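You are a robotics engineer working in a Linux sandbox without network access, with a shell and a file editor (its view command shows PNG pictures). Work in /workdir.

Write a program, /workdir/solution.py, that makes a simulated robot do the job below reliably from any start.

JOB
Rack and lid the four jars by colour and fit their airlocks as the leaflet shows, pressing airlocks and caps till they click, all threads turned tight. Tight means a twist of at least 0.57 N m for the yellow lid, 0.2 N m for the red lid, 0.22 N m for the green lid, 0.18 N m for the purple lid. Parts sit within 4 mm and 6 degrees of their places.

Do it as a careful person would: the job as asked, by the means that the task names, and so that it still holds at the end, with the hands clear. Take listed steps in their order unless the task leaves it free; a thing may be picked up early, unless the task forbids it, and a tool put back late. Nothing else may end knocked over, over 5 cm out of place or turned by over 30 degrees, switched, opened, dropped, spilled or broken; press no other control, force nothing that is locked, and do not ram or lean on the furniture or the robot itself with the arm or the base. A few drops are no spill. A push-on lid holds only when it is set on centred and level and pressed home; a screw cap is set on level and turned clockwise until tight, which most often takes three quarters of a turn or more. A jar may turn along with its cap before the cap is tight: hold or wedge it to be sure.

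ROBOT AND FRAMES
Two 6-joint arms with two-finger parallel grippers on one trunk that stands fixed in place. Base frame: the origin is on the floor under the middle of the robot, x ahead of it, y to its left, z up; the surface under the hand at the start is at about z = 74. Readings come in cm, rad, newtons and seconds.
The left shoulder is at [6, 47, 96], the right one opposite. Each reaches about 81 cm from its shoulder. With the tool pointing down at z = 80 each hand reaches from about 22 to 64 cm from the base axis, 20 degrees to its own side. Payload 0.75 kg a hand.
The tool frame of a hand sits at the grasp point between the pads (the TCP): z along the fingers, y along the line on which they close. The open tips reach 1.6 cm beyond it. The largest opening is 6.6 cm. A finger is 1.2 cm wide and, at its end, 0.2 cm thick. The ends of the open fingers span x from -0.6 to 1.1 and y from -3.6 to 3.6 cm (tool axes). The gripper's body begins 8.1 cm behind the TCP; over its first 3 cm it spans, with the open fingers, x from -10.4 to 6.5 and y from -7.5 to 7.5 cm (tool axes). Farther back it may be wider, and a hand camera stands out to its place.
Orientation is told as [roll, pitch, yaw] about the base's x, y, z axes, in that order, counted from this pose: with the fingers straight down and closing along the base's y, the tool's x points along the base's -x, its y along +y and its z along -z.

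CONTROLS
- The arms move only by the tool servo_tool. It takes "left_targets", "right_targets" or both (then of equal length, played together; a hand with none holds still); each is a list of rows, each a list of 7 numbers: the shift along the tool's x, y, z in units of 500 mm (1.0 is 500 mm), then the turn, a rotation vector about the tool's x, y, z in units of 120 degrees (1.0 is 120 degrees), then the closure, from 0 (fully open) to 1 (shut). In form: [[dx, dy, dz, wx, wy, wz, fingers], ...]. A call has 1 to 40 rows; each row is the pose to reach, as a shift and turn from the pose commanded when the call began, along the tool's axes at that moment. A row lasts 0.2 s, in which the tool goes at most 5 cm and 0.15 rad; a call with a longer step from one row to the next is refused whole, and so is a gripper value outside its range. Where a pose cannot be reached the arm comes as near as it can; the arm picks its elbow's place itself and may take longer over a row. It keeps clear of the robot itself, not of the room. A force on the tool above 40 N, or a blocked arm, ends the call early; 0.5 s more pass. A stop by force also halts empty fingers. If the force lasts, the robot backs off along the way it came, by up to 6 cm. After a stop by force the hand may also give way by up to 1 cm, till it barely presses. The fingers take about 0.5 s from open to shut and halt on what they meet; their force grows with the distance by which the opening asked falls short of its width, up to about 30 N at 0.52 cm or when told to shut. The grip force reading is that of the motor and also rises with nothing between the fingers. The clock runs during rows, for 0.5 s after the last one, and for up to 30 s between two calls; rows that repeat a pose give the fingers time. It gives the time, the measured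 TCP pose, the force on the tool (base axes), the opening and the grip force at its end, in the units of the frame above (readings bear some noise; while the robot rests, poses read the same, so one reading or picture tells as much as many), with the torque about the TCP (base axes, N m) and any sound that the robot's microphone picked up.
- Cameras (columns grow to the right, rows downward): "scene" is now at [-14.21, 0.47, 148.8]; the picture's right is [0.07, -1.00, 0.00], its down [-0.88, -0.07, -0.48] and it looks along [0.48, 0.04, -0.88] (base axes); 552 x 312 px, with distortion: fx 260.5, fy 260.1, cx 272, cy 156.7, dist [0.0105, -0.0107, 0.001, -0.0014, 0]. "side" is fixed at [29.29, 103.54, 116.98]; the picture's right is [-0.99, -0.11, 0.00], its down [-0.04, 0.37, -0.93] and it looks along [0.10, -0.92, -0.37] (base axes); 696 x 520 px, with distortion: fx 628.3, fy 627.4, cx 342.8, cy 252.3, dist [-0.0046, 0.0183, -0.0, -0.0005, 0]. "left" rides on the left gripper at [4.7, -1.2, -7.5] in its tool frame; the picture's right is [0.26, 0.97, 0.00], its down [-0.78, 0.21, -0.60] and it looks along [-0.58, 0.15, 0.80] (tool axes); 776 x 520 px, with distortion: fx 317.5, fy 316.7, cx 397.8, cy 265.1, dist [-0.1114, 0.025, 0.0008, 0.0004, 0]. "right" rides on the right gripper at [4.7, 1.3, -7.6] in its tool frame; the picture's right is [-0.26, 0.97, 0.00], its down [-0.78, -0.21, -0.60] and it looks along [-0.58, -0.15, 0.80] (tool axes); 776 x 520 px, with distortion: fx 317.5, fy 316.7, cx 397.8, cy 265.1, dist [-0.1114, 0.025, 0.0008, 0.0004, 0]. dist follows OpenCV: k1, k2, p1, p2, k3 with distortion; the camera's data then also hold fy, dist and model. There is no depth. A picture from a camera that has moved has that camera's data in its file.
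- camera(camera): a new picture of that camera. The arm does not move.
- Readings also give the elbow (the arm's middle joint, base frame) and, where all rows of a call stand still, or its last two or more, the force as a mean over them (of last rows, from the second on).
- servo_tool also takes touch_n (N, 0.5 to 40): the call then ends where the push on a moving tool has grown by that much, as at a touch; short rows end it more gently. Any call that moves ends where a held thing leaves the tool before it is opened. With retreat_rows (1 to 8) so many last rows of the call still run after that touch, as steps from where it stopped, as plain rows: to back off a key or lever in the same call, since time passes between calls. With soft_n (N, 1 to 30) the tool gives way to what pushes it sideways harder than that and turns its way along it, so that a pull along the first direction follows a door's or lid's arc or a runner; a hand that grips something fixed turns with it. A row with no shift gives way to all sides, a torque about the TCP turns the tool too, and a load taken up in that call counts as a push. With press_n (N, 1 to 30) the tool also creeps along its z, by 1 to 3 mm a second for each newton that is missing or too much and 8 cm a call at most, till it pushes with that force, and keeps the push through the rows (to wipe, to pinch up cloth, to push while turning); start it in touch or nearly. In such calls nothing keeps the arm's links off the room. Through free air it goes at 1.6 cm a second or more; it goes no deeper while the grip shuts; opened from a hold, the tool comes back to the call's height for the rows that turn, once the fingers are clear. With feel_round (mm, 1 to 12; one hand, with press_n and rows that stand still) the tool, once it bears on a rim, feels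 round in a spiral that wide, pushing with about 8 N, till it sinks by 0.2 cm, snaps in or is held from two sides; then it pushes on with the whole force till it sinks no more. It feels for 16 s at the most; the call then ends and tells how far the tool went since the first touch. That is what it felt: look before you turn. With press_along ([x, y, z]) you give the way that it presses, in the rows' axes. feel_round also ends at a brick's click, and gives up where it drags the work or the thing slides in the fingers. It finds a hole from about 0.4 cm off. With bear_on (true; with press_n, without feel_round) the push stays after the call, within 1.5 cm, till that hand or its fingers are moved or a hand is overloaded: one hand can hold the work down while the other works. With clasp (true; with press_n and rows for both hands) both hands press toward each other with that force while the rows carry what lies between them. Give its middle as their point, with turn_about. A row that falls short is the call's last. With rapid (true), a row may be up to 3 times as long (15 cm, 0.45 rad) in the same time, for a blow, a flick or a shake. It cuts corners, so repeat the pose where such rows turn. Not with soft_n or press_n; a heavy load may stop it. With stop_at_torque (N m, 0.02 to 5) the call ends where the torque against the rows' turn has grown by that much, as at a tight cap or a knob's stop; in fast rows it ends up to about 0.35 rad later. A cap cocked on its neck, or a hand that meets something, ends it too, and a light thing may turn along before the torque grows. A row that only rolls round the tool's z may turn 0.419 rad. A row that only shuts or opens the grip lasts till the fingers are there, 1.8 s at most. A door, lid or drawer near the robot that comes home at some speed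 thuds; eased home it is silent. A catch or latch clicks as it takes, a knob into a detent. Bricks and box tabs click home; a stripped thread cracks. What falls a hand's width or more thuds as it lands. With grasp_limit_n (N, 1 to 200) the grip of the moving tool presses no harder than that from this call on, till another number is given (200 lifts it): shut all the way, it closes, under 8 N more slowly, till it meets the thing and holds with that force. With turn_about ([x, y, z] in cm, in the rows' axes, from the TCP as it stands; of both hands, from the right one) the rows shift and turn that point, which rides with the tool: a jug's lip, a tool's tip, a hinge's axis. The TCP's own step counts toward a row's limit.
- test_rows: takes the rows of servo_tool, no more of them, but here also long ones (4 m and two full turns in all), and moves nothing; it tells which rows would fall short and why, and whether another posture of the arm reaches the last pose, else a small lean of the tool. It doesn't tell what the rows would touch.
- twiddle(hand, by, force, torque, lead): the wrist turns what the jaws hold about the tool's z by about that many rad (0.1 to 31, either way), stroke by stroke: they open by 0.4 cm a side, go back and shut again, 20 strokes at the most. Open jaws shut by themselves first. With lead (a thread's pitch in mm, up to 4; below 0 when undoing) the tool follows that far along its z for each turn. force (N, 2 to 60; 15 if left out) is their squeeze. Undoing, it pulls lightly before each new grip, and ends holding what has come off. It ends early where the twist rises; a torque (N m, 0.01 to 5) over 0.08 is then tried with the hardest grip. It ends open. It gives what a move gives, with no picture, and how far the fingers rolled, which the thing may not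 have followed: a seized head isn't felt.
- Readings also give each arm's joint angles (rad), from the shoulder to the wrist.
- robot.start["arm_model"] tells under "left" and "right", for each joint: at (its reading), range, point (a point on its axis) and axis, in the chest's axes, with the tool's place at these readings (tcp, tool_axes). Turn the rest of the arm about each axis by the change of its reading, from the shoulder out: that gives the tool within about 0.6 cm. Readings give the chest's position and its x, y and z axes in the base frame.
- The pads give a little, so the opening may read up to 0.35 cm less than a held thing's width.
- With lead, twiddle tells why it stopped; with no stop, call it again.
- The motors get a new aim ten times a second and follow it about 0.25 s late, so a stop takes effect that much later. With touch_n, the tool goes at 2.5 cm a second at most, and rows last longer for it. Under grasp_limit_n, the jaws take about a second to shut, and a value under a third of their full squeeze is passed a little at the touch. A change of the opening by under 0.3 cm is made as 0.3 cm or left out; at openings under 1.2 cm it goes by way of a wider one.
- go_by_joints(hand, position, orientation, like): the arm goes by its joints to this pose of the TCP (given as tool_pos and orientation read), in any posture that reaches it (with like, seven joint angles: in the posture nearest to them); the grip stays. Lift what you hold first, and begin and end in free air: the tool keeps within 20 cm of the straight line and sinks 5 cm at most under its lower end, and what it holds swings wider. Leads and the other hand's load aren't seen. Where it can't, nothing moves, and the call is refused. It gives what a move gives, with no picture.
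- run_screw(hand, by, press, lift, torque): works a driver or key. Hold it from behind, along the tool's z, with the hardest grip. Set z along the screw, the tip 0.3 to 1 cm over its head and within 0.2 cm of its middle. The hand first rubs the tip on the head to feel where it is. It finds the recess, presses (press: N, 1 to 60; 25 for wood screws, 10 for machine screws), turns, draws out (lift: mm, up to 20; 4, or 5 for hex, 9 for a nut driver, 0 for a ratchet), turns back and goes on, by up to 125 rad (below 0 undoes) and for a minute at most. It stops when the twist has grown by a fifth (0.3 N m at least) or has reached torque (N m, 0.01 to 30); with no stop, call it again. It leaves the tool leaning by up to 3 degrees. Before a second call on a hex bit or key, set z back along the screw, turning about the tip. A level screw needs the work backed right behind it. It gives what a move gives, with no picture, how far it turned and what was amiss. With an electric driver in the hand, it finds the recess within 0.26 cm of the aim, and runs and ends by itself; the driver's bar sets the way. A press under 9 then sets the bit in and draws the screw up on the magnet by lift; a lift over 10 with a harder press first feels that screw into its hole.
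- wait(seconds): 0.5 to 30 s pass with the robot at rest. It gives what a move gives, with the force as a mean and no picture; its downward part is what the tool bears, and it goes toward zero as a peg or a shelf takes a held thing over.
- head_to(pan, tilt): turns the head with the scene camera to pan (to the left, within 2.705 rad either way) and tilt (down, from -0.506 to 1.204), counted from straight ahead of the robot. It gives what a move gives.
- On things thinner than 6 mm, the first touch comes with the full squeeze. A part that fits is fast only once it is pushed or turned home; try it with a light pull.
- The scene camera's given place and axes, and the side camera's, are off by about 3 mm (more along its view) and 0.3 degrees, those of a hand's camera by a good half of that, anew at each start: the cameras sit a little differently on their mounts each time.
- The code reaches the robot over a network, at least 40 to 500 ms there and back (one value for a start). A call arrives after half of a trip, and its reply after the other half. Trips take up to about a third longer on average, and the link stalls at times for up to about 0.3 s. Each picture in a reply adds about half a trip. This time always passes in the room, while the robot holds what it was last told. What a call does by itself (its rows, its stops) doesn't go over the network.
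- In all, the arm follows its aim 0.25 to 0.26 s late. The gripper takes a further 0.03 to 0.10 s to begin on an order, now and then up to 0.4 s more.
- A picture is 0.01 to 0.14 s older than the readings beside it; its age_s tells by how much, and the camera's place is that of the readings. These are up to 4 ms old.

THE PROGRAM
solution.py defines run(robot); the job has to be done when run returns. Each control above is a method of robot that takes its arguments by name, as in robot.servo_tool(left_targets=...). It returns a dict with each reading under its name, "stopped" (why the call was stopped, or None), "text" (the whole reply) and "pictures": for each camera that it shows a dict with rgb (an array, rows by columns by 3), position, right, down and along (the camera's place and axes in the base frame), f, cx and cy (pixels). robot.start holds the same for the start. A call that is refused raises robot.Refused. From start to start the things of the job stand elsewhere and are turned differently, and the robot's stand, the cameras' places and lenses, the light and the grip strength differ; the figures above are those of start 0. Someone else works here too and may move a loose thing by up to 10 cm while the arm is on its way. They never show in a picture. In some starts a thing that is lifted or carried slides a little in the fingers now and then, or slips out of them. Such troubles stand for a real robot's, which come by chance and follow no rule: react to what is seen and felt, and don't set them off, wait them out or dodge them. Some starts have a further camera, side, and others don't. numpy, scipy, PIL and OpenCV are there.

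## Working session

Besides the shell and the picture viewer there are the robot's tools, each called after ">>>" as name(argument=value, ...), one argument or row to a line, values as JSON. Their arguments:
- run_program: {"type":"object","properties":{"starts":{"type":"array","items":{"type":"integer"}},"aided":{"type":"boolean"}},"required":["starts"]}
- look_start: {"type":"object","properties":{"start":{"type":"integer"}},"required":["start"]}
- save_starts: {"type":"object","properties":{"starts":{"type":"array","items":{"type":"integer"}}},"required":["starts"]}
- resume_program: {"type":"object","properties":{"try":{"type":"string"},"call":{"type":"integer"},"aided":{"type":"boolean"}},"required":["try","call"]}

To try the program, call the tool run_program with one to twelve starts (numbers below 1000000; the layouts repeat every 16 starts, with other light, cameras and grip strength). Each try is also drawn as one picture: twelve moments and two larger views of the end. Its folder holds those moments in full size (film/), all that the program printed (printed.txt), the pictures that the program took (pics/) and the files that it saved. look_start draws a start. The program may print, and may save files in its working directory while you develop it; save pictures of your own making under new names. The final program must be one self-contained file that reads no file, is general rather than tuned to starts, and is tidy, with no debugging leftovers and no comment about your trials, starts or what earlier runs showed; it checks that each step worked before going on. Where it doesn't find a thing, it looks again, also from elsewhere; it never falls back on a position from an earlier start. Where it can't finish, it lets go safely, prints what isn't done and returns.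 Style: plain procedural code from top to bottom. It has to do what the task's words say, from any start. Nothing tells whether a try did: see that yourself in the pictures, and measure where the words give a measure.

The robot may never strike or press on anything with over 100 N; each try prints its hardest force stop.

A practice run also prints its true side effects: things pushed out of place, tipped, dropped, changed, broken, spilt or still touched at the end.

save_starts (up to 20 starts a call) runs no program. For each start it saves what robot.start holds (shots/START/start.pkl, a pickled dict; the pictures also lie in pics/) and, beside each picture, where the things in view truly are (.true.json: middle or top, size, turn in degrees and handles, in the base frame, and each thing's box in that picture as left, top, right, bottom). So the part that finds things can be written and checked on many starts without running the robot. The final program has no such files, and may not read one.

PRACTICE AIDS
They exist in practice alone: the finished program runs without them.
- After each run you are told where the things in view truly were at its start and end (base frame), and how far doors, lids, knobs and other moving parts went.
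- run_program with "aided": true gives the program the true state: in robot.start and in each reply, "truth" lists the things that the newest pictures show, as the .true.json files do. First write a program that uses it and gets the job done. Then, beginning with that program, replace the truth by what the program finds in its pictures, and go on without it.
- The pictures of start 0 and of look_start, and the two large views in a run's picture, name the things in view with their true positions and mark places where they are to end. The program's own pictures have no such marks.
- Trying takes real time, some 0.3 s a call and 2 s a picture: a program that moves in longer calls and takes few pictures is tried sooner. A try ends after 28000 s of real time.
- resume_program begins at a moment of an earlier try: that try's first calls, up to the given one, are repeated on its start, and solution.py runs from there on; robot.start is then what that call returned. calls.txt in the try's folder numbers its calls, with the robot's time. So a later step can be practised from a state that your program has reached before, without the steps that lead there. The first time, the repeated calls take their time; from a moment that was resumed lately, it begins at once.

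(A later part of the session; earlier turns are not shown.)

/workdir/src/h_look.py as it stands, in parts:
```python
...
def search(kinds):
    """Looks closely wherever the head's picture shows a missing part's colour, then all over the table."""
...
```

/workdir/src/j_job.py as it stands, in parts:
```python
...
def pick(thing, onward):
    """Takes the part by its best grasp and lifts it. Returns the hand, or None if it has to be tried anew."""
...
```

```bash
cd /workdir && wc runs/013_start*/out.txt && grep -v " look " runs/013_start3/out.txt | cut -c1-190 | head -150
```

```text
  1304  12567  90801 runs/013_start0/out.txt
   790   9407  72868 runs/013_start3/out.txt
  2094  21974 163669 total
   0    0 >survey 
   6   13  <accept_sighting  airlock 1(52.78,-22.02,79.91) t0 m0.72 s0.84 err(-0.10,0.03,0.11) T0 airlock 1(52.79,-22.03,79.90) t0 m0.72 s0.84 err(-0.09,0.02,0.10) T0 = None
  10   21  <accept_sighting  float 1(38.92,-27.34,76.64) t0 m0.55 s1.00 err(0.15,-0.10,-0.06) T0 float 1(38.92,-27.34,76.64) t0 m0.55 s1.00 err(0.15,-0.10,-0.06) T0 = None
  10   21  <accept_sighting  float 2(46.78,-23.96,76.57) t0 m0.87 s1.00 err(0.21,-0.14,-0.14) T0 float 2(46.73,-23.90,76.66) t1 m0.88 s1.00 err(0.17,-0.07,-0.04) T0 = None
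  10   21  <accept_sighting  float 3(48.62,-34.78,76.60) t0 m0.85 s1.00 err(0.26,-0.17,-0.10) T0 float 3(48.60,-34.73,76.67) t2 m0.87 s1.00 err(0.23,-0.11,-0.04) T0 = None
  10   21  <accept_sighting  cap 1(38.82,-21.70,75.98) t1 m0.99 s1.00 err(-0.04,0.30,0.38) T0 cap 1(38.76,-21.55,76.17) t2 m0.98 s1.00 err(-0.10,0.44,0.57) T0 = None
  10   21  <accept_sighting  cap 2(38.90,-33.24,75.87) t1 m0.99 s1.00 cap 2(38.84,-33.00,76.07) t1 m0.97 s1.00 = None
  12   26  refit m0.38 (1.07,-0.02,0.00) holder(44.48,-30.67,74.50) t0 m0.60 s0.74
  12   26  <accept_sighting  cap 3(30.78,-25.14,75.40) t25 m0.99 s1.00 err(0.13,-0.09,0.09) T25 cap 3(30.78,-25.12,75.36) t25 m0.99 s1.00 err(0.13,-0.08,0.06) T25 = None
  12   26  <accept_sighting  cap 4(33.77,-42.76,75.43) t30 m1.00 s1.00 cap 4(33.77,-42.78,75.36) t30 m0.99 s1.00 = None
  12   26  <accept_sighting  airlock 2(53.13,-33.46,79.63) t0 m0.67 s0.84 airlock 2(53.08,-33.46,79.68) t0 m0.66 s0.84 = None
  12   26  <accept_sighting  airlock 3(52.99,-27.64,79.73) t1 m0.68 s0.84 err(0.14,0.11,-0.07) T0 airlock 3(52.95,-27.65,79.77) t1 m0.68 s0.84 err(0.10,0.10,-0.04) T0 = None
  12   26  <accept_sighting  airlock 4(69.67,-39.25,75.43) t90 m0.88 s1.00 airlock 4(69.53,-39.23,75.53) t89 m0.89 s1.00 = None
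  14   29  <accept_sighting  float 4(52.62,-44.72,74.72) t91 m0.88 s1.00 err(0.28,0.02,-0.39) T89 float 4(52.57,-44.70,74.93) t92 m0.90 s1.00 err(0.23,0.04,-0.17) T89 = None
  17   36  <accept_sighting  yellow jar(52.56,27.82,80.42) t0 m0.82 s1.00 err(-0.13,0.05,-0.09) T0 yellow jar(52.56,27.82,80.42) t0 m0.82 s1.00 err(-0.13,0.05,-0.08) T0 = None
  19   40  <accept_sighting  yellow lid(33.73,35.91,75.94) t1 m0.82 s0.54 err(-0.10,-0.05,0.03) T0 yellow lid(33.73,35.91,75.94) t1 m0.82 s0.54 err(-0.10,-0.05,0.03) T0 = None
  19   40  <accept_sighting  red lid(43.52,33.38,75.99) t1 m0.98 s1.00 err(-0.21,-0.07,0.09) T0 red lid(43.53,33.41,75.97) t1 m0.98 s1.00 err(-0.20,-0.05,0.06) T0 = None
  19   40  <accept_sighting  green lid(34.95,28.02,76.21) t0 m0.90 s1.00 err(-0.18,-0.34,0.30) T0 green lid(34.97,28.10,76.12) t0 m0.90 s1.00 err(-0.17,-0.26,0.21) T0 = None
  23   48  <accept_sighting  purple lid(32.00,46.67,75.91) t17 m0.98 s1.00 purple lid(32.00,46.66,75.93) t17 m0.99 s1.00 = None
  23   48  <accept_sighting  red jar(60.96,45.33,79.34) t1 m0.81 s1.00 err(-0.16,-0.02,-0.17) T0 red jar(60.91,45.32,79.39) t0 m0.81 s1.00 err(-0.21,-0.03,-0.11) T0 = None
  23   48  <accept_sighting  purple jar(52.93,35.52,80.43) t2 m0.76 s1.00 err(0.01,-0.03,-0.08) T0 purple jar(52.92,35.52,80.45) t2 m0.76 s1.00 err(0.00,-0.03,-0.06) T0 = None
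  25   51  >search 
  32   61   <accept_sighting  green jar(43.38,44.49,80.40) t1 m0.80 s1.00 err(-0.14,0.05,-0.11) T0 green jar(43.38,44.49,80.41) t1 m0.80 s1.00 err(-0.15,0.04,-0.10) T0 = None
  32   61  <search  = True
  32   61 <survey  = True
  32   61 >slide_rack (31.00,1.14,75.81)  -1
  47   98 >fit_all jar
  47   98  <best_grasp purple jar(52.83,35.56,80.47) t0 m0.89 s0.76 err(0.01,0.05,-0.03) T0  = grasp left g0 sl35 c2.1 o6.4
  47   98  >bring purple jar(52.83,35.56,80.47) t0 m0.89 s0.76 err(0.01,0.05,-0.03) T0 @rack(32.14,-11.59,80.50) t0  
  47   98    <best_grasp purple jar(52.83,35.56,80.47) t0 m0.89 s0.76 err(0.01,0.05,-0.03) T0  = grasp left g0 sl35 c2.1 o6.4
  56  111    shut True 4.32 33.0
  58  113   <pick purple jar(52.49,35.60,83.81) t1 m0.71 s0.78 err(-0.13,0.01,0.01) T1  = left
  58  113   <best_place left purple jar(52.49,35.60,83.81) t1 m0.71 s0.78 err(-0.13,0.01,0.01) T1 @rack(32.14,-11.59,80.50) t0  = 1.97 @rack(32.14,-11.59,80.50) t0 (31.83,-11.42,86.09)
  58  113   >put left purple jar(52.49,35.60,83.81) t1 m0.71 s0.78 err(-0.13,0.01,0.01) T1 @rack(32.14,-11.59,80.50) t0 (31.83,-11.42,86.09) True
  61  121    >enter left purple jar(31.98,-11.58,85.53) t0 m0.69 s0.78 err(0.13,0.03,0.02) T0 @rack(32.14,-11.59,80.50) t0
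  71  132    <enter  = True
  74  136    <sits_in  purple jar(32.25,-11.56,80.50) t0 m0.75 s0.88 err(0.10,0.02,-0.00) T0 @rack(32.14,-11.59,80.50) t0 2.60 = True
  74  136   <put  = True
  74  136  <best_grasp green jar(43.39,44.51,80.38) t1 m0.00 s0.00 err(-0.06,0.10,-0.12) T0  = grasp left g0 sl15 c0.2 o6.4
  74  136  >bring green jar(43.39,44.51,80.38) t1 m0.00 s0.00 err(-0.06,0.10,-0.12) T0 @rack(32.17,-2.59,80.50) t0  
  74  136    <best_grasp green jar(43.39,44.51,80.38) t1 m0.00 s0.00 err(-0.06,0.10,-0.12) T0  = grasp left g0 sl15 c0.2 o6.4
  82  149    shut True 4.32 33.5
  84  151   <pick green jar(43.15,44.53,84.07) t1 m0.73 s0.78 err(-0.11,0.02,-0.14) T0  = left
  84  151   <best_place left green jar(43.15,44.53,84.07) t1 m0.73 s0.78 err(-0.11,0.02,-0.14) T0 @rack(32.17,-2.59,80.50) t0  = 0.11 @rack(32.17,-2.59,80.50) t0 (32.09,-2.68,86.22)
  84  151   >put left green jar(43.15,44.53,84.07) t1 m0.73 s0.78 err(-0.11,0.02,-0.14) T0 @rack(32.17,-2.59,80.50) t0 (32.09,-2.68,86.22) True
  87  158    >enter left green jar(31.59,-2.62,85.97) t0 m0.75 s0.78 err(0.13,-0.01,-0.14) T0 @rack(32.17,-2.59,80.50) t0
  97  170    <enter  = True
 100  173    <sits_in  green jar(32.08,-2.41,80.50) t0 m0.76 s1.00 err(0.12,0.00,-0.01) T0 @rack(32.17,-2.59,80.50) t0 2.60 = True
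 100  173   <put  = True
 100  173  <best_grasp red jar(60.86,45.33,79.48) t0 m0.00 s0.00 err(-0.20,0.03,-0.02) T0  = grasp left g0 sl15 c0.1 o6.4
 100  173  >bring red jar(60.86,45.33,79.48) t0 m0.00 s0.00 err(-0.20,0.03,-0.02) T0 @rack(32.14,6.40,80.50) t0  
 100  173    <best_grasp red jar(60.86,45.33,79.48) t0 m0.00 s0.00 err(-0.20,0.03,-0.02) T0  = grasp left g0 sl15 c0.1 o6.4
 109  188    shut True 4.32 33.3
 111  190   <pick red jar(60.49,45.40,82.54) t2 m0.79 s0.78 err(-0.17,0.10,-0.07) T1  = left
 111  190   <best_place left red jar(60.49,45.40,82.54) t2 m0.79 s0.78 err(-0.17,0.10,-0.07) T1 @rack(32.14,6.40,80.50) t0  = 0.09 @rack(32.14,6.40,80.50) t0 (32.02,6.40,86.20)
 111  190   >put left red jar(60.49,45.40,82.54) t2 m0.79 s0.78 err(-0.17,0.10,-0.07) T1 @rack(32.14,6.40,80.50) t0 (32.02,6.40,86.20) True
 114  197    >enter left red jar(31.70,6.37,85.64) t1 m0.78 s0.78 err(0.05,-0.01,-0.07) T0 @rack(32.14,6.40,80.50) t0
 122  205    <enter  = True
 125  209    <sits_in  red jar(32.17,6.50,80.50) t0 m0.75 s1.00 err(0.04,-0.00,-0.01) T0 @rack(32.14,6.40,80.50) t0 2.60 = True
 125  209   <put  = True
 125  209  <best_grasp yellow jar(52.55,27.77,80.51) t0 m0.00 s0.00 err(-0.08,0.06,0.00) T0  = grasp left g0 sl15 c0.1 o6.4
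 125  209  >bring yellow jar(52.55,27.77,80.51) t0 m0.00 s0.00 err(-0.08,0.06,0.00) T0 @rack(32.09,15.41,80.50) t0  
 125  209    <best_grasp yellow jar(52.55,27.77,80.51) t0 m0.00 s0.00 err(-0.08,0.06,0.00) T0  = grasp left g0 sl15 c0.1 o6.4
 134  221    shut True 4.32 33.6
 136  223   <pick yellow jar(52.37,27.92,83.87) t1 m0.79 s0.79 err(-0.06,0.11,0.06) T1  = left
 136  223   <best_place left yellow jar(52.37,27.92,83.87) t1 m0.79 s0.79 err(-0.06,0.11,0.06) T1 @rack(32.09,15.41,80.50) t0  = 0.13 @rack(32.09,15.41,80.50) t0 (32.17,15.18,86.42)
 136  223   >put left yellow jar(52.37,27.92,83.87) t1 m0.79 s0.79 err(-0.06,0.11,0.06) T1 @rack(32.09,15.41,80.50) t0 (32.17,15.18,86.42) True
 138  226    >enter left yellow jar(32.09,15.56,85.28) t0 m0.80 s0.79 err(-0.03,0.05,-0.02) T1 @rack(32.09,15.41,80.50) t0
 147  236    <enter  = True
 150  240    <sits_in  yellow jar(31.96,15.50,80.49) t0 m0.73 s1.00 err(0.03,-0.03,-0.01) T0 @rack(32.09,15.41,80.50) t0 2.60 = True
 150  240   <put  = True
 150  240 >fit_all lid
 150  240  <best_grasp purple lid(32.07,46.71,75.71) t17 m0.00 s0.00  = grasp left g0 sl35 c1.4 o6.6
 150  240  >bring purple lid(32.07,46.71,75.71) t17 m0.00 s0.00 @purple jar(32.21,-11.55,86.22) t0  
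 150  240    <best_grasp purple lid(32.07,46.71,75.71) t17 m0.00 s0.00  = grasp left g0 sl35 c1.4 o6.6
 160  257    shut True 5.11 33.0
 162  259   <pick purple lid(31.93,46.79,79.55) t16 m0.88 s0.71  = left
 162  259   <best_place left purple lid(31.93,46.79,79.55) t16 m0.88 s0.71 @purple jar(32.21,-11.55,86.22) t0  = 0.75 @purple jar(32.21,-11.55,86.22) t0 (32.05,-11.21,87.43)
 162  259   >put left purple lid(31.93,46.79,79.55) t16 m0.88 s0.71 @purple jar(32.21,-11.55,86.22) t0 (32.05,-11.21,87.43) True
 165  269    >enter left purple lid(31.73,-11.50,89.83) t1 m0.91 s0.74 @purple jar(32.21,-11.55,86.22) t0
 174  279    <enter  = True
 177  283    refit m0.45 (-0.07,0.09,0.02) purple jar(32.07,-11.42,80.52) t0 m0.60 s0.29 err(0.12,-0.03,0.01) T0
 177  283    <sits_in  purple lid(31.96,-11.31,86.23) t0 m0.75 s1.00 @purple jar(32.21,-11.55,86.22) t0 0.75 = True
 177  283   <put  = True
 177  283  <best_grasp green lid(35.00,28.23,75.95) t1 m0.00 s0.00 err(-0.05,-0.08,0.04) T0  = grasp left g0 sl25 c0.6 o6.6
 177  283  >bring green lid(35.00,28.23,75.95) t1 m0.00 s0.00 err(-0.05,-0.08,0.04) T0 @green jar(32.04,-2.38,86.21) t0  
 177  283    <best_grasp green lid(35.00,28.23,75.95) t1 m0.00 s0.00 err(-0.05,-0.08,0.04) T0  = grasp left g0 sl25 c0.6 o6.6
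 185  296    shut True 5.22 32.7
 187  298   <pick green lid(34.83,28.31,79.84) t1 m0.75 s0.81 err(-0.12,-0.03,-0.07) T0  = left
 187  298   <best_place left green lid(34.83,28.31,79.84) t1 m0.75 s0.81 err(-0.12,-0.03,-0.07) T0 @green jar(32.04,-2.38,86.21) t0  = 0.08 @green jar(32.04,-2.38,86.21) t0 (31.87,-2.21,87.5
 187  298   >put left green lid(34.83,28.31,79.84) t1 m0.75 s0.81 err(-0.12,-0.03,-0.07) T0 @green jar(32.04,-2.38,86.21) t0 (31.87,-2.21,87.53) True
 189  303    >enter left green lid(31.74,-2.26,89.45) t0 m0.87 s0.81 err(0.10,0.00,-0.06) T1 @green jar(32.04,-2.38,86.21) t0
 196  310    <enter  = True
 199  314    <sits_in  green lid(31.97,-2.35,86.20) t1 m0.87 s1.00 err(0.04,0.04,-0.02) T0 @green jar(32.04,-2.38,86.21) t0 0.75 = True
 199  314   <put  = True
 199  314  <best_grasp red lid(43.50,33.41,75.94) t1 m0.00 s0.00 err(-0.12,-0.00,0.03) T0  = grasp left g0 sl25 c0.7 o6.6
 199  314  >bring red lid(43.50,33.41,75.94) t1 m0.00 s0.00 err(-0.12,-0.00,0.03) T0 @red jar(32.07,6.47,86.24) t0  
 199  314    <best_grasp red lid(43.50,33.41,75.94) t1 m0.00 s0.00 err(-0.12,-0.00,0.03) T0  = grasp left g0 sl25 c0.7 o6.6
 207  327    shut True 5.11 32.7
 209  328   <pick red lid(43.30,33.59,79.88) t1 m0.90 s0.90 err(-0.12,-0.04,-0.04) T0  = left
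 209  328   <best_place left red lid(43.30,33.59,79.88) t1 m0.90 s0.90 err(-0.12,-0.04,-0.04) T0 @red jar(32.07,6.47,86.24) t0  = 0.09 @red jar(32.07,6.47,86.24) t0 (31.94,6.45,87.48)
 209  328   >put left red lid(43.30,33.59,79.88) t1 m0.90 s0.90 err(-0.12,-0.04,-0.04) T0 @red jar(32.07,6.47,86.24) t0 (31.94,6.45,87.48) True
 211  333    >enter left red lid(31.94,6.37,89.38) t0 m0.81 s0.89 err(0.01,0.05,-0.04) T1 @red jar(32.07,6.47,86.24) t0
 219  342    <enter  = True
 222  345    <sits_in  red lid(31.98,6.58,86.25) t0 m0.97 s1.00 err(-0.05,0.05,0.03) T0 @red jar(32.07,6.47,86.24) t0 0.75 = True
 222  345   <put  = True
 222  345  <best_grasp yellow lid(33.74,35.92,75.95) t0 m0.00 s0.00 err(-0.09,-0.10,0.03) T0  = grasp left g0 sl25 c0.8 o6.6
 222  345  >bring yellow lid(33.74,35.92,75.95) t0 m0.00 s0.00 err(-0.09,-0.10,0.03) T0 @yellow jar(31.93,15.50,86.20) t0  
 222  345    <best_grasp yellow lid(33.74,35.92,75.95) t0 m0.00 s0.00 err(-0.09,-0.10,0.03) T0  = grasp left g0 sl25 c0.8 o6.6
 230  358    shut True 5.15 32.7
 232  360   <pick yellow lid(33.71,35.89,79.83) t1 m0.79 s0.92 err(-0.12,-0.07,-0.08) T0  = left
 232  360   <best_place left yellow lid(33.71,35.89,79.83) t1 m0.79 s0.92 err(-0.12,-0.07,-0.08) T0 @yellow jar(31.93,15.50,86.20) t0  = 0.15 @yellow jar(31.93,15.50,86.20) t0 (31.85,15.73,8
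 232  360   >put left yellow lid(33.71,35.89,79.83) t1 m0.79 s0.92 err(-0.12,-0.07,-0.08) T0 @yellow jar(31.93,15.50,86.20) t0 (31.85,15.73,87.56) True
 234  364    >enter left yellow lid(31.92,15.64,89.21) t0 m0.73 s0.92 err(-0.00,-0.01,-0.00) T1 @yellow jar(31.93,15.50,86.20) t0
 242  372    <enter  = True
 245  376    <sits_in  yellow lid(32.05,15.59,86.19) t0 m0.86 s1.00 err(-0.08,0.06,-0.02) T0 @yellow jar(31.93,15.50,86.20) t0 0.75 = True
 245  376   <put  = True
 245  376 >screw_tight yellow
 248  384  <sits_in  yellow lid(32.08,15.51,86.16) t0 m0.85 s1.00 err(-0.05,-0.02,-0.06) T0 @yellow jar(32.02,15.52,86.24) t0 0.85 = True
 250  387  shut True 5.15 33.2
 259  415  <sits_in  yellow lid(32.14,15.59,85.89) t1 m0.84 s1.00 err(0.02,-0.06,0.07) T0 @yellow jar(32.02,15.52,86.24) t0 0.85 = True
 262  420  shut True 5.18 33.1
 271  441  <sits_in  yellow lid(31.86,15.37,85.76) t0 m0.93 s1.00 err(-0.16,-0.08,0.05) T0 @yellow jar(32.02,15.52,86.24) t0 0.85 = False
 271  441  <sits_in  yellow lid(31.86,15.37,85.76) t0 m0.93 s1.00 err(-0.16,-0.08,0.05) T0 @yellow jar(32.02,15.52,86.24) t0 1.20 = True
 275  448  shut True 5.18 32.8
 279  454   !! stopped in row 5 (left hand): the force on the tool passed its limit at 40 N (the readings are from after the stop); the commanded pose is now the measured one [] [[-3.3, 2.4,
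 279  455  <follow  1 26 = False
 279  455  <twist_felt left = -0.13
 280  457  <twist_felt left = 0.12
 281  458  <twist_felt left = 0.31
 288  472  <sits_in  yellow lid(31.91,15.23,85.73) t0 m0.85 s1.00 err(-0.10,-0.12,0.01) T0 @yellow jar(32.02,15.52,86.24) t0 0.85 = False
 288  472  <sits_in  yellow lid(31.91,15.23,85.73) t0 m0.85 s1.00 err(-0.10,-0.12,0.01) T0 @yellow jar(32.02,15.52,86.24) t0 1.20 = True
 291  476  shut True 5.18 32.9
 295  485   !! stopped in row 5 (left hand): the force on the tool passed its limit at 40 N (the readings are from after the stop); the commanded pose is now the measured one [] [[-2.3, 2.7,
 295  487  <follow  1 26 = False
 295  487  <twist_felt left = -0.09
 296  488  <twist_felt left = 0.20
 297  490  <twist_felt left = 0.24
 298  492  >tighten_with_both_hands left yellow jar(32.04,15.50,80.58) t0 m0.00 s0.88 err(-0.17,0.24,0.06) T0 yellow lid(32.16,15.16,85.70) t1 m0.85 s1.00 err(-0.05,-0.10,-0.02) T0
 300  494   refit m0.11 (-0.23,0.31,-0.05) yellow jar(32.00,15.48,84.79) t8 m0.76 s0.47 err(-0.31,0.43,-0.13) T1
 305  505   refit m0.45 (0.08,-0.37,0.36) yellow jar(37.03,-0.13,97.33) t32 m0.93 s0.58 err(0.03,0.06,0.01) T33
 309  510   <twist_felt left = 0.21
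 310  511   <twist_felt left = 0.59
 311  512   <twist_felt left = 0.57
 312  513   <twist_felt left = 0.74
 317  526   >enter left yellow jar(32.40,14.95,85.53) t1 m0.91 s0.56 err(-0.00,-0.06,0.11) T0 @rack(32.06,15.41,80.52) t0 yellow lid(32.37,14.94,90.62) t0 m0.70 s0.33 err(-0.02,-0.07,0.00) T
 326  536   <enter  = True
 326  536  <tighten_with_both_hands  = 0.74
 331  544  <sits_in  yellow lid(32.17,15.50,85.74) t0 m0.94 s1.00 err(-0.14,0.09,0.02) T0 @yellow jar(32.02,15.52,86.24) t0 1.35 = True
 331  544 >screw_tight red
```

View /workdir/runs/013_start3/film.png

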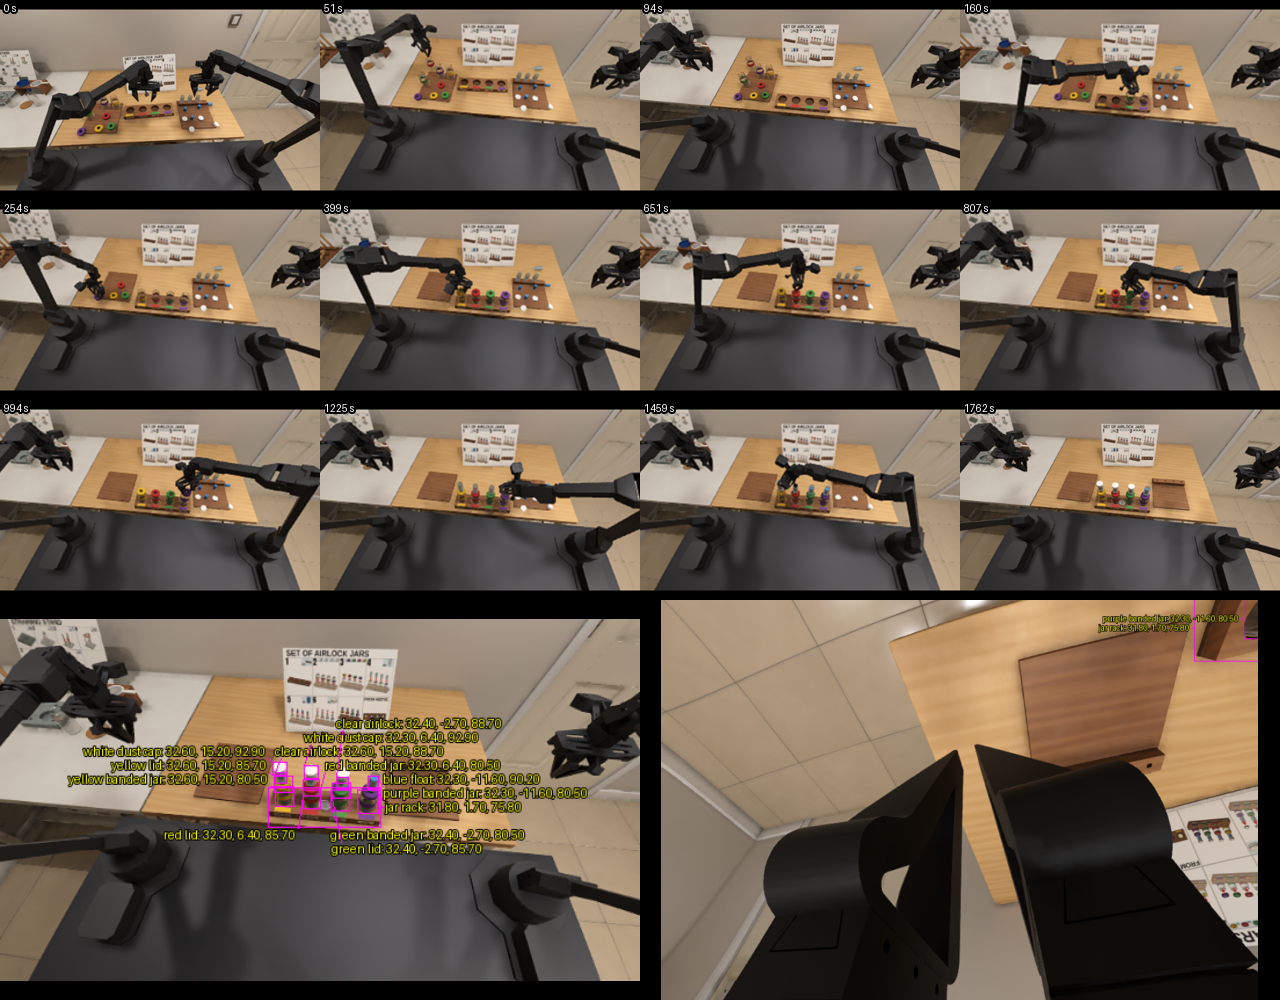

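```bash
cd /workdir && cat > o.py <<'E'
#!/usr/bin/env python3
"""o.py run start [from to] [-l]  compact log"""
import sys,re
a=[x for x in sys.argv[1:] if x[0]!='-'];L='-l' in sys.argv
lo,hi=(int(a[2]),int(a[3])) if len(a)>2 else (0,99999)
for l in open(f'/workdir/runs/{int(a[0]):03d}_start{a[1]}/out.txt'):
    m=re.match(r'\s*(\d+)\s+(\d+)( +)(.*)',l)
    if not m: print(l.rstrip()[:160]);continue
    c,t,sp,s=m.groups()
    if not lo<=int(c)<=hi: continue
    if not L:
        if s.startswith(('look','<best_grasp','>enter','>put','refit','<accept')) or re.search(r'^<(sits_in|enter|put|float_is_in|press_home).*= True',s) or s.startswith('shut True') or re.search(r'<pick.*= (left|right)',s) or ('sits_in' in s and '0.85 = False' in s): continue
        s=re.sub(r' m\d\.\d\d s\d\.\d\d','',s)
    if s.startswith('<best_place'): s='place'+s[s.rindex('='):]
    if s.startswith('<accept'): s='found'+s[len(s)//2+4:-7]
    s=re.sub(r'(\d\d\.\d)\d',r'\1',s).replace('0.','.') if 0 else re.sub(r'(\d\d\.\d)\d',r'\1',s)
    print(c,t,re.sub(r' +',' ',s)[:170])
E
chmod +x o.py; ./o.py 13 3 331 2000 | grep -v "^1074" | head -150
```

```text
331 544 >screw_tight red
367 626 <twist_felt left = 0.32
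368 628 <twist_felt left = 0.25
369 629 <twist_felt left = 0.24
370 631 >tighten_with_both_hands left red jar(32.0,6.52,80.5) t0 err(0.04,-0.00,0.03) T0 red lid(31.9,6.57,85.5) t1 err(-0.03,0.05,-0.16) T0
383 646 <tighten_with_both_hands = 0.00
395 670 !! stopped in row 5 (left hand): the force on the tool passed its limit at 40 N (the readings are from after the stop); the commanded pose is now the measured one [] [[-7
395 671 <follow 3 26 = False
396 673 <twist_felt left = 0.19
397 674 <twist_felt left = 0.23
398 676 <twist_felt left = 0.28
399 678 >tighten_with_both_hands left red jar(32.1,6.42,80.5) t0 err(-0.21,-0.01,-0.00) T0 red lid(32.2,6.36,85.7) t0 err(-0.07,-0.07,-0.02) T0
420 704 <tighten_with_both_hands = 0.00
434 733 <twist_felt left = 0.33
435 735 <twist_felt left = 0.41
436 736 <twist_felt left = 0.34
442 745 >screw_tight green
478 829 !! stopped in row 5 (right hand): the force on the tool passed its limit at 40 N (the readings are from after the stop); the commanded pose is now the measured one [] [[-
478 831 <follow 3 26 = False
479 833 <twist_felt right = 0.18
480 834 <twist_felt right = 0.16
481 836 <twist_felt right = 0.30
482 838 >tighten_with_both_hands right green jar(32.0,-2.36,80.5) t0 err(-0.03,0.08,-0.07) T1 green lid(32.1,-2.48,85.4) t0 err(0.09,0.06,-0.30) T1
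504 866 <tighten_with_both_hands = 0.00
518 897 <twist_felt right = 0.20
519 898 <twist_felt right = 0.29
520 900 <twist_felt right = 0.30
526 909 >screw_tight purple
559 987 <twist_felt right = 0.20
560 988 <twist_felt right = 0.24
561 990 <twist_felt right = 0.21
562 992 >tighten_with_both_hands right purple jar(32.0,-11.3,80.5) t0 err(0.11,0.20,-0.06) T0 purple lid(32.0,-11.5,85.7) t1
575 1007 <tighten_with_both_hands = 0.00
589 1034 !! stopped in row 2 (right hand): the force on the tool passed its limit at 43 N (the readings are from after the stop); the commanded pose is now the measured one [] [[-
589 1035 <follow 1 26 = False
589 1035 <twist_felt right = -0.10
590 1037 <twist_felt right = 0.27
591 1038 <twist_felt right = 0.29
597 1047 >fit_all lid
597 1047 >fit_all lid
597 1047 >fit_all airlock
597 1047 >bring airlock 1(52.8,-21.8,79.8) t0 err(0.04,0.13,0.06) T0 @yellow lid(32.2,15.3,88.7) t0 
607 1062 place= 3.32 @yellow lid(32.2,15.3,88.7) t0 (32.1,15.0,90.9)
621 1082 !! None ['heard: snap'] [[0.1, -0.3, -0.1], [-6.6, -15.5, 20.2]]
625 1089 >bring airlock 2(52.9,-33.4,79.8) t0 @red lid(31.9,6.67,88.7) t0 
637 1107 place= 0.31 @red lid(31.9,6.67,88.7) t0 (31.9,6.47,90.7)
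651 1128 !! None ['heard: snap'] [[0.0, 0.3, 0.0], [-5.5, -10.3, 25.3]]
655 1135 >bring airlock 3(52.9,-27.6,79.8) t1 err(0.07,-0.00,0.02) T0 @green lid(32.0,-2.54,88.7) t0 
665 1151 place= 0.06 @green lid(32.0,-2.54,88.7) t0 (32.0,-2.66,92.5)
678 1168 !! None ['heard: snap'] [[0.0, -0.3, -0.3], [2.0, 4.2, 28.4]]
682 1175 >bring airlock 4(69.3,-39.1,75.6) t90 @purple lid(32.1,-11.3,88.7) t0 
693 1193 place= 18.9 @None(43.0,-51.0,75.6) t90 (45.2,-53.3,76.9)
701 1204 <put = False
701 1204 >bring airlock 4(43.3,-50.5,75.6) t90 @purple lid(32.1,-11.3,88.7) t0 
711 1217 place= 2.15 @purple lid(32.1,-11.3,88.7) t0 (31.9,-11.4,90.5)
726 1240 !! None ['heard: snap'] [[1.3, -0.2, 0.1], [1.0, 2.2, 22.3]]
730 1247 >fit_all float
730 1247 >bring float 2(46.7,-23.7,76.8) t1 err(0.35,0.10,0.12) T0 @airlock 1(32.2,15.2,93.7) t0 
735 1259 <lose float 2(46.6,-23.8,76.8) t1 = None
736 1261 <pick float 2(46.6,-23.8,76.8) t1 = None
736 1261 >search 
741 1271 <search = True
741 1271 >bring float 1(38.8,-27.2,76.7) t1 err(0.21,0.05,0.06) T0 @airlock 1(32.2,15.3,93.7) t0 
749 1284 <lose float 2(42.5,-28.6,76.7) t0 err(0.13,0.08,0.06) T0 = None
753 1289 place= 3.18 @airlock 1(32.2,15.3,93.7) t0 (32.0,14.7,95.6)
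767 1309 >search 
772 1319 <search = True
772 1319 >bring float 2(42.5,-28.6,76.6) t0 err(0.16,0.10,-0.06) T0 @airlock 2(31.9,6.65,93.7) t0 
782 1332 place= 0.61 @airlock 2(31.9,6.65,93.7) t0 (31.8,6.09,95.5)
797 1353 >bring float 3(48.4,-34.5,76.8) t2 err(0.15,0.09,0.15) T0 @airlock 3(31.8,-2.54,93.6) t0 
808 1369 place= 0.16 @airlock 3(31.8,-2.54,93.6) t0 (31.7,-2.72,95.6)
821 1388 >bring float 4(52.6,-44.7,75.1) t90 err(0.27,0.09,0.07) T89 @airlock 4(32.1,-11.4,93.6) t0 
833 1406 place= 2.60 @airlock 4(32.1,-11.4,93.6) t0 (32.0,-12.5,95.4)
854 1436 >fit_all cap
854 1436 >bring cap 3(30.7,-25.1,75.3) t25 err(0.22,-0.00,0.05) T25 @airlock 1(32.3,15.3,92.9) t0 
864 1450 place= 3.52 @airlock 1(32.3,15.3,92.9) t0 (32.1,14.8,94.2)
877 1468 !! None ['heard: snap'] [[0.5, -0.2, 0.1], [-5.4, -11.0, 11.9]]
881 1475 >bring cap 4(33.7,-42.7,75.5) t30 @airlock 2(31.9,6.66,92.9) t0 
892 1494 place= 0.35 @airlock 2(31.9,6.66,92.9) t0 (31.7,6.34,94.3)
957 1578 !! stopped in row 4 (right hand): the force on the tool passed its limit at 44 N (the readings are from after the stop); the commanded pose is now the measured one [] [[0
957 1580 <follow 5 33 = False
958 1581 <press_home right cap 4(31.0,4.50,86.1) t8 @airlock 2(31.9,6.66,92.9) t0 = False
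959 1581 !! None ['heard: thud'] [[-0.3, -0.1, -0.1], [-3.2, -7.3, -0.9]]
961 1584 <sits_in cap 4(31.1,4.42,85.9) t9 @airlock 2(31.9,6.66,92.9) t0 0.93 = False
961 1584 <put = False
961 1584 >bring cap 4(31.1,4.42,85.9) t9 @airlock 2(31.9,6.55,92.9) t0 
966 1600 <lose cap 4(31.1,4.42,85.9) t9 = None
966 1600 <pick cap 4(30.1,2.00,78.3) t0 = None
966 1600 >bring cap 1(38.8,-22.0,75.6) t1 err(0.15,0.04,0.05) T0 @airlock 2(32.0,6.56,92.9) t0 
977 1621 place= 0.28 @airlock 2(32.0,6.56,92.9) t0 (31.8,6.22,94.4)
997 1647 !! None ['heard: snap'] [[0.6, 0.0, -0.1], [-3.0, -7.6, 10.5]]
1001 1654 >bring cap 2(38.9,-33.6,75.6) t1 @airlock 3(31.7,-3.40,92.5) t0 
1012 1672 place= 0.07 @airlock 3(31.7,-3.40,92.5) t0 (31.5,-3.70,94.2)
1061 1732 !! None ['heard: snap'] [[0.6, -0.6, 0.8], [-6.0, -1.4, 11.4]]
1065 1739 >fit_all jar
1065 1739 >fit_all lid
1065 1739 >fit_all lid
1065 1739 >fit_all lid
1065 1739 >fit_all airlock
1065 1739 >fit_all float
1065 1739 >fit_all cap
1065 1739 >fit_all jar
1065 1739 >fit_all lid
1065 1739 >fit_all lid
1065 1739 >fit_all lid
1065 1739 >fit_all airlock
1065 1739 >fit_all float
1065 1739 >fit_all cap
1065 1739 >slide_rack (47.1,3.14,75.8) 1
1067 1746 <travel right (24.8,-14.5,81.7) = False
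1067 1746 >slide_rack (47.1,3.14,75.8) 1
1069 1748 <travel right (24.8,-14.5,81.7) = False
1069 1748 >slide_rack (47.1,3.14,75.8) 1
1071 1750 <travel right (24.8,-14.5,81.7) = False
```

```bash
cd /workdir && ./o.py 13 3 370 383 -l; echo; ./o.py 13 3 864 925 -l | cut -c1-140
```

```text
370 631 >tighten_with_both_hands left red jar(32.0,6.52,80.5) t0 m0.21 s0.25 err(0.04,-0.00,0.03) T0 red lid(31.9,6.57,85.5) t1 m0.89 s1.00 err(-0.03,0.05,-0.16) T0
372 633 look l red jar(32.0,6.46,83.8) t2 m0.01 s0.42 err(-0.08,0.04,-0.07) T2 rack m0.88
373 634 >enter left red jar(32.0,6.37,84.2) t2 m0.01 s0.42 err(0.06,-0.05,-0.05) T2 @rack(32.1,6.42,80.5) t0 red lid(32.0,6.52,89.4) t2 m0.80 s0.86 err(0.01,0.00,-0.05) T2
375 636 look l red jar(32.0,6.73,84.5) t0 m0.05 s0.42 err(-0.08,0.10,0.01) T0 rack m0.85
377 637 look l red jar(32.2,6.45,83.7) t0 m0.01 s0.42 err(-0.13,0.13,-0.01) T0 rack m0.89
383 646 look l red jar(32.0,6.42,80.5) t0 m0.04 s0.42 err(-0.07,0.10,0.04) T0 rack m0.82
383 646 <enter = True
383 646 <tighten_with_both_hands = 0.00

864 1450 look r cap 3(30.6,-24.9,79.2) t24 m0.28 s0.60 err(0.09,0.10,0.02) T25 rack m0.87 in(0.56,-0.00,1.35)
864 1450 <pick cap 3(30.6,-24.9,79.2) t24 m0.28 s0.60 err(0.09,0.10,0.02) T25 = right
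864 1450 place= 3.52 @airlock 1(32.3,15.3,92.9) t0 (32.1,14.8,94.2)
864 1450 >put right cap 3(30.6,-24.9,79.2) t24 m0.28 s0.60 err(0.09,0.10,0.02) T25 @airlock 1(32.3,15.3,92.9) t0 (32.1,14.8,94.2) True
867 1458 look r cap 3(32.4,15.7,96.6) t2 m0.81 s0.67 err(-0.06,0.05,0.03) T1 rack m0.00 in(0.52,0.03,1.39)
867 1458 >enter right cap 3(32.4,15.7,96.6) t2 m0.81 s0.67 err(-0.06,0.05,0.03) T1 @airlock 1(32.3,15.3,92.9) t0
869 1459 look r cap 3(32.2,15.4,94.3) t1 m0.77 s0.67 err(-0.05,0.08,0.03) T0 rack m0.00 in(0.51,0.03,1.41)
871 1461 look r cap 3(32.3,15.4,94.2) t0 m0.79 s0.67 err(-0.08,0.11,-0.00) T1 rack m0.00 in(0.50,0.04,1.42)
876 1468 look r cap 3(32.2,15.5,93.1) t0 m0.76 s0.67 err(-0.10,0.04,-0.03) T1 rack m0.00 in(0.50,0.02,1.43)
876 1468 <enter = True
877 1468 !! None ['heard: snap'] [[0.5, -0.2, 0.1], [-5.4, -11.0, 11.9]]
878 1472 <press_home right cap 3(32.3,15.5,92.9) t1 m0.76 s0.67 err(-0.07,0.03,0.02) T0 @airlock 1(32.3,15.3,92.9) t0 = True
881 1475 look r cap 3(32.2,15.4,92.8) t1 m0.97 s1.00 err(-0.09,-0.04,-0.02) T0 rack m0.00
881 1475 <sits_in cap 3(32.2,15.4,92.8) t1 m0.97 s1.00 err(-0.09,-0.04,-0.02) T0 @airlock 1(32.3,15.3,92.9) t0 0.93 = True
881 1475 <put = True
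881 1475 <best_grasp cap 1(38.8,-22.0,75.6) t1 m0.00 s0.00 err(0.15,0.01,0.05) T0 = grasp right g0 sl25 c1.6 o5.8
881 1475 <best_grasp cap 2(38.9,-33.6,75.6) t1 m0.00 s0.00 = grasp right g0 sl25 c1.8 o5.8
881 1475 <best_grasp cap 4(33.7,-42.7,75.5) t30 m0.00 s0.00 = grasp right g0 sl35 c0.8 o5.8
881 1475 >bring cap 4(33.7,-42.7,75.5) t30 m0.00 s0.00 @airlock 2(31.9,6.66,92.9) t0 
881 1475 <best_grasp cap 4(33.7,-42.7,75.5) t30 m0.00 s0.00 = grasp right g0 sl35 c0.8 o5.8
884 1485 look r cap 4(33.7,-42.7,75.5) t30 m0.97 s1.00 rack m0.00
886 1487 look r cap 4(33.7,-42.7,75.5) t30 m0.94 s1.00 rack m0.00
889 1491 look r cap 4(33.7,-42.7,75.5) t30 m0.86 s1.00 rack m0.00
890 1492 shut True 3.67 32.9
892 1494 look r cap 4(33.6,-42.5,79.3) t30 m0.14 s0.69 rack m0.00 in(0.51,0.00,1.38)
892 1494 <pick cap 4(33.6,-42.5,79.3) t30 m0.14 s0.69 = right
892 1494 place= 0.35 @airlock 2(31.9,6.66,92.9) t0 (31.7,6.34,94.3)
892 1494 >put right cap 4(33.6,-42.5,79.3) t30 m0.14 s0.69 @airlock 2(31.9,6.66,92.9) t0 (31.7,6.34,94.3) True
895 1503 look r cap 4(31.8,7.10,96.5) t2 m0.86 s0.58 rack m0.85 in(0.37,0.02,1.40)
895 1503 >enter right cap 4(31.8,7.10,96.5) t2 m0.86 s0.58 @airlock 2(31.9,6.66,92.9) t0
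897 1505 look r cap 4(31.9,6.72,94.5) t1 m0.88 s0.67 rack m0.85 in(0.34,0.02,1.45)
899 1507 look r cap 4(31.9,6.70,94.1) t0 m0.88 s0.67 rack m0.92 in(0.32,0.02,1.48)
904 1513 look r cap 4(32.1,6.71,93.6) t1 m0.87 s0.71 rack m0.91 in(0.30,0.02,1.52)
907 1516 look r cap 4(31.9,6.63,94.0) t0 m0.89 s0.73 rack m0.90 in(0.28,0.02,1.56)
912 1522 look r cap 4(32.0,6.92,93.7) t1 m0.88 s0.73 rack m0.91 in(0.26,0.01,1.58)
915 1526 look r cap 4(31.9,6.73,94.4) t0 m0.88 s0.69 rack m0.86 in(0.25,0.01,1.60)
920 1532 look r cap 4(32.1,6.74,93.6) t1 m0.89 s0.71 rack m0.88 in(0.24,0.01,1.62)
923 1535 look r cap 4(32.0,6.59,94.1) t1 m0.95 s0.69 rack m0.89 in(0.23,-0.00,1.64)
```

```bash
cd /workdir && ./o.py 13 0 0 620 | cut -c1-130 | grep -v twist_felt | head -90
```

```text
0 0 >survey 
25 59 >search 
32 70 <search = True
32 70 <survey = True
32 70 >slide_rack (31.0,11.7,75.8) -1
46 109 >fit_all jar
46 109 >bring purple jar(48.5,45.6,80.4) t0 err(-0.23,0.08,-0.04) T0 @rack(32.0,-1.18,80.5) t0 
55 123 place= 0.15 @rack(32.0,-1.18,80.5) t0 (32.0,-1.15,86.2)
71 150 >bring green jar(39.7,53.6,80.4) t1 err(-0.31,0.09,-0.10) T0 @rack(31.9,7.94,80.5) t0 
81 168 place= 0.13 @rack(31.9,7.94,80.5) t0 (32.1,7.84,86.1)
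97 195 >bring red jar(49.5,56.2,80.4) t0 err(-0.31,0.10,-0.03) T0 @rack(31.8,16.9,80.5) t0 
101 203 <lose red jar(49.5,56.2,80.4) t0 = None
102 206 <pick red jar(49.5,56.2,80.4) t0 = None
102 206 >search 
109 217 <search = True
109 217 >bring red jar(41.8,50.9,80.4) t1 err(-0.22,0.08,-0.08) T0 @rack(31.8,16.9,80.5) t0 
119 235 place= 0.32 @rack(31.8,16.9,80.5) t0 (31.7,17.0,86.1)
134 260 >bring yellow jar(48.5,38.0,80.5) t0 err(-0.23,0.04,0.04) T0 @rack(31.7,25.9,80.5) t0 
144 276 place= 0.18 @rack(31.7,25.9,80.5) t0 (31.8,25.9,86.2)
159 298 >fit_all lid
159 298 >bring purple lid(30.8,53.5,75.7) t1 @purple jar(32.0,-1.03,86.2) t0 
170 315 place= 0.85 @purple jar(32.0,-1.03,86.2) t0 (32.1,-1.10,87.4)
230 406 <enter = False
230 406 <put = False
230 406 place= 13.1 @None(46.0,7.50,74.9) t0 (46.0,7.57,76.2)
238 419 <put = False
238 419 >bring purple lid(46.2,7.51,75.1) t1 @purple jar(32.1,-1.23,86.3) t0 
249 435 place= 0.06 @purple jar(32.1,-1.23,86.3) t0 (32.1,-1.21,87.9)
263 455 >bring green lid(30.9,37.9,75.9) t1 err(-0.21,-0.07,0.04) T0 @green jar(32.0,8.21,86.2) t0 
273 473 place= 0.13 @green jar(32.0,8.21,86.2) t0 (31.7,8.40,87.6)
287 496 >bring red lid(39.6,38.0,75.9) t0 err(-0.25,-0.03,0.04) T0 @red jar(31.7,17.0,86.1) t0 
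298 515 place= 0.16 @red jar(31.7,17.0,86.1) t0 (31.7,17.0,87.4)
333 565 >bring yellow lid(30.9,45.6,75.9) t0 err(-0.16,-0.13,0.01) T0 @yellow jar(31.8,26.0,86.2) t0 
343 583 place= 0.19 @yellow jar(31.8,26.0,86.2) t0 (31.8,26.1,87.4)
379 634 <sits_in yellow lid(31.6,26.0,86.0) t1 err(-0.30,0.14,-0.19) T0 @yellow jar(31.8,26.0,86.2) t0 0.75 = False
379 634 <put = False
379 634 >bring yellow lid(31.6,26.0,86.0) t1 err(-0.30,0.14,-0.19) T0 @yellow jar(31.8,25.8,86.1) t0 
390 650 place= 0.19 @yellow jar(31.8,25.8,86.1) t0 (31.8,25.9,87.4)
404 669 <sits_in yellow lid(31.5,26.4,89.7) t0 @yellow jar(31.8,25.8,86.1) t0 0.75 = False
404 669 <put = False
404 669 >bring yellow lid(31.5,26.4,89.7) t0 @yellow jar(31.6,26.4,90.1) t0 
406 673 <lose yellow lid(31.5,26.4,89.7) t0 = None
407 675 <pick yellow lid(31.5,26.4,89.7) t0 = None
407 675 >search 
501 889 <search = False
501 889 >screw_tight red
544 994 >screw_tight green
585 1095 >screw_tight purple
618 1182 !! stopped in row 5 (right hand): the force on the tool passed its limit at 40 N (the readings are from after the stop); 
618 1184 <follow 3 26 = False
619 1184 !! stopped in row 5 (right hand): the force on the tool passed its limit at 40 N (the readings are from after the stop); 
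619 1186 <follow 1 26 = False
620 1186 !! stopped in row 5 (right hand): the force on the tool passed its limit at 40 N (the readings are from after the stop); 
620 1188 <follow 1 26 = False
```

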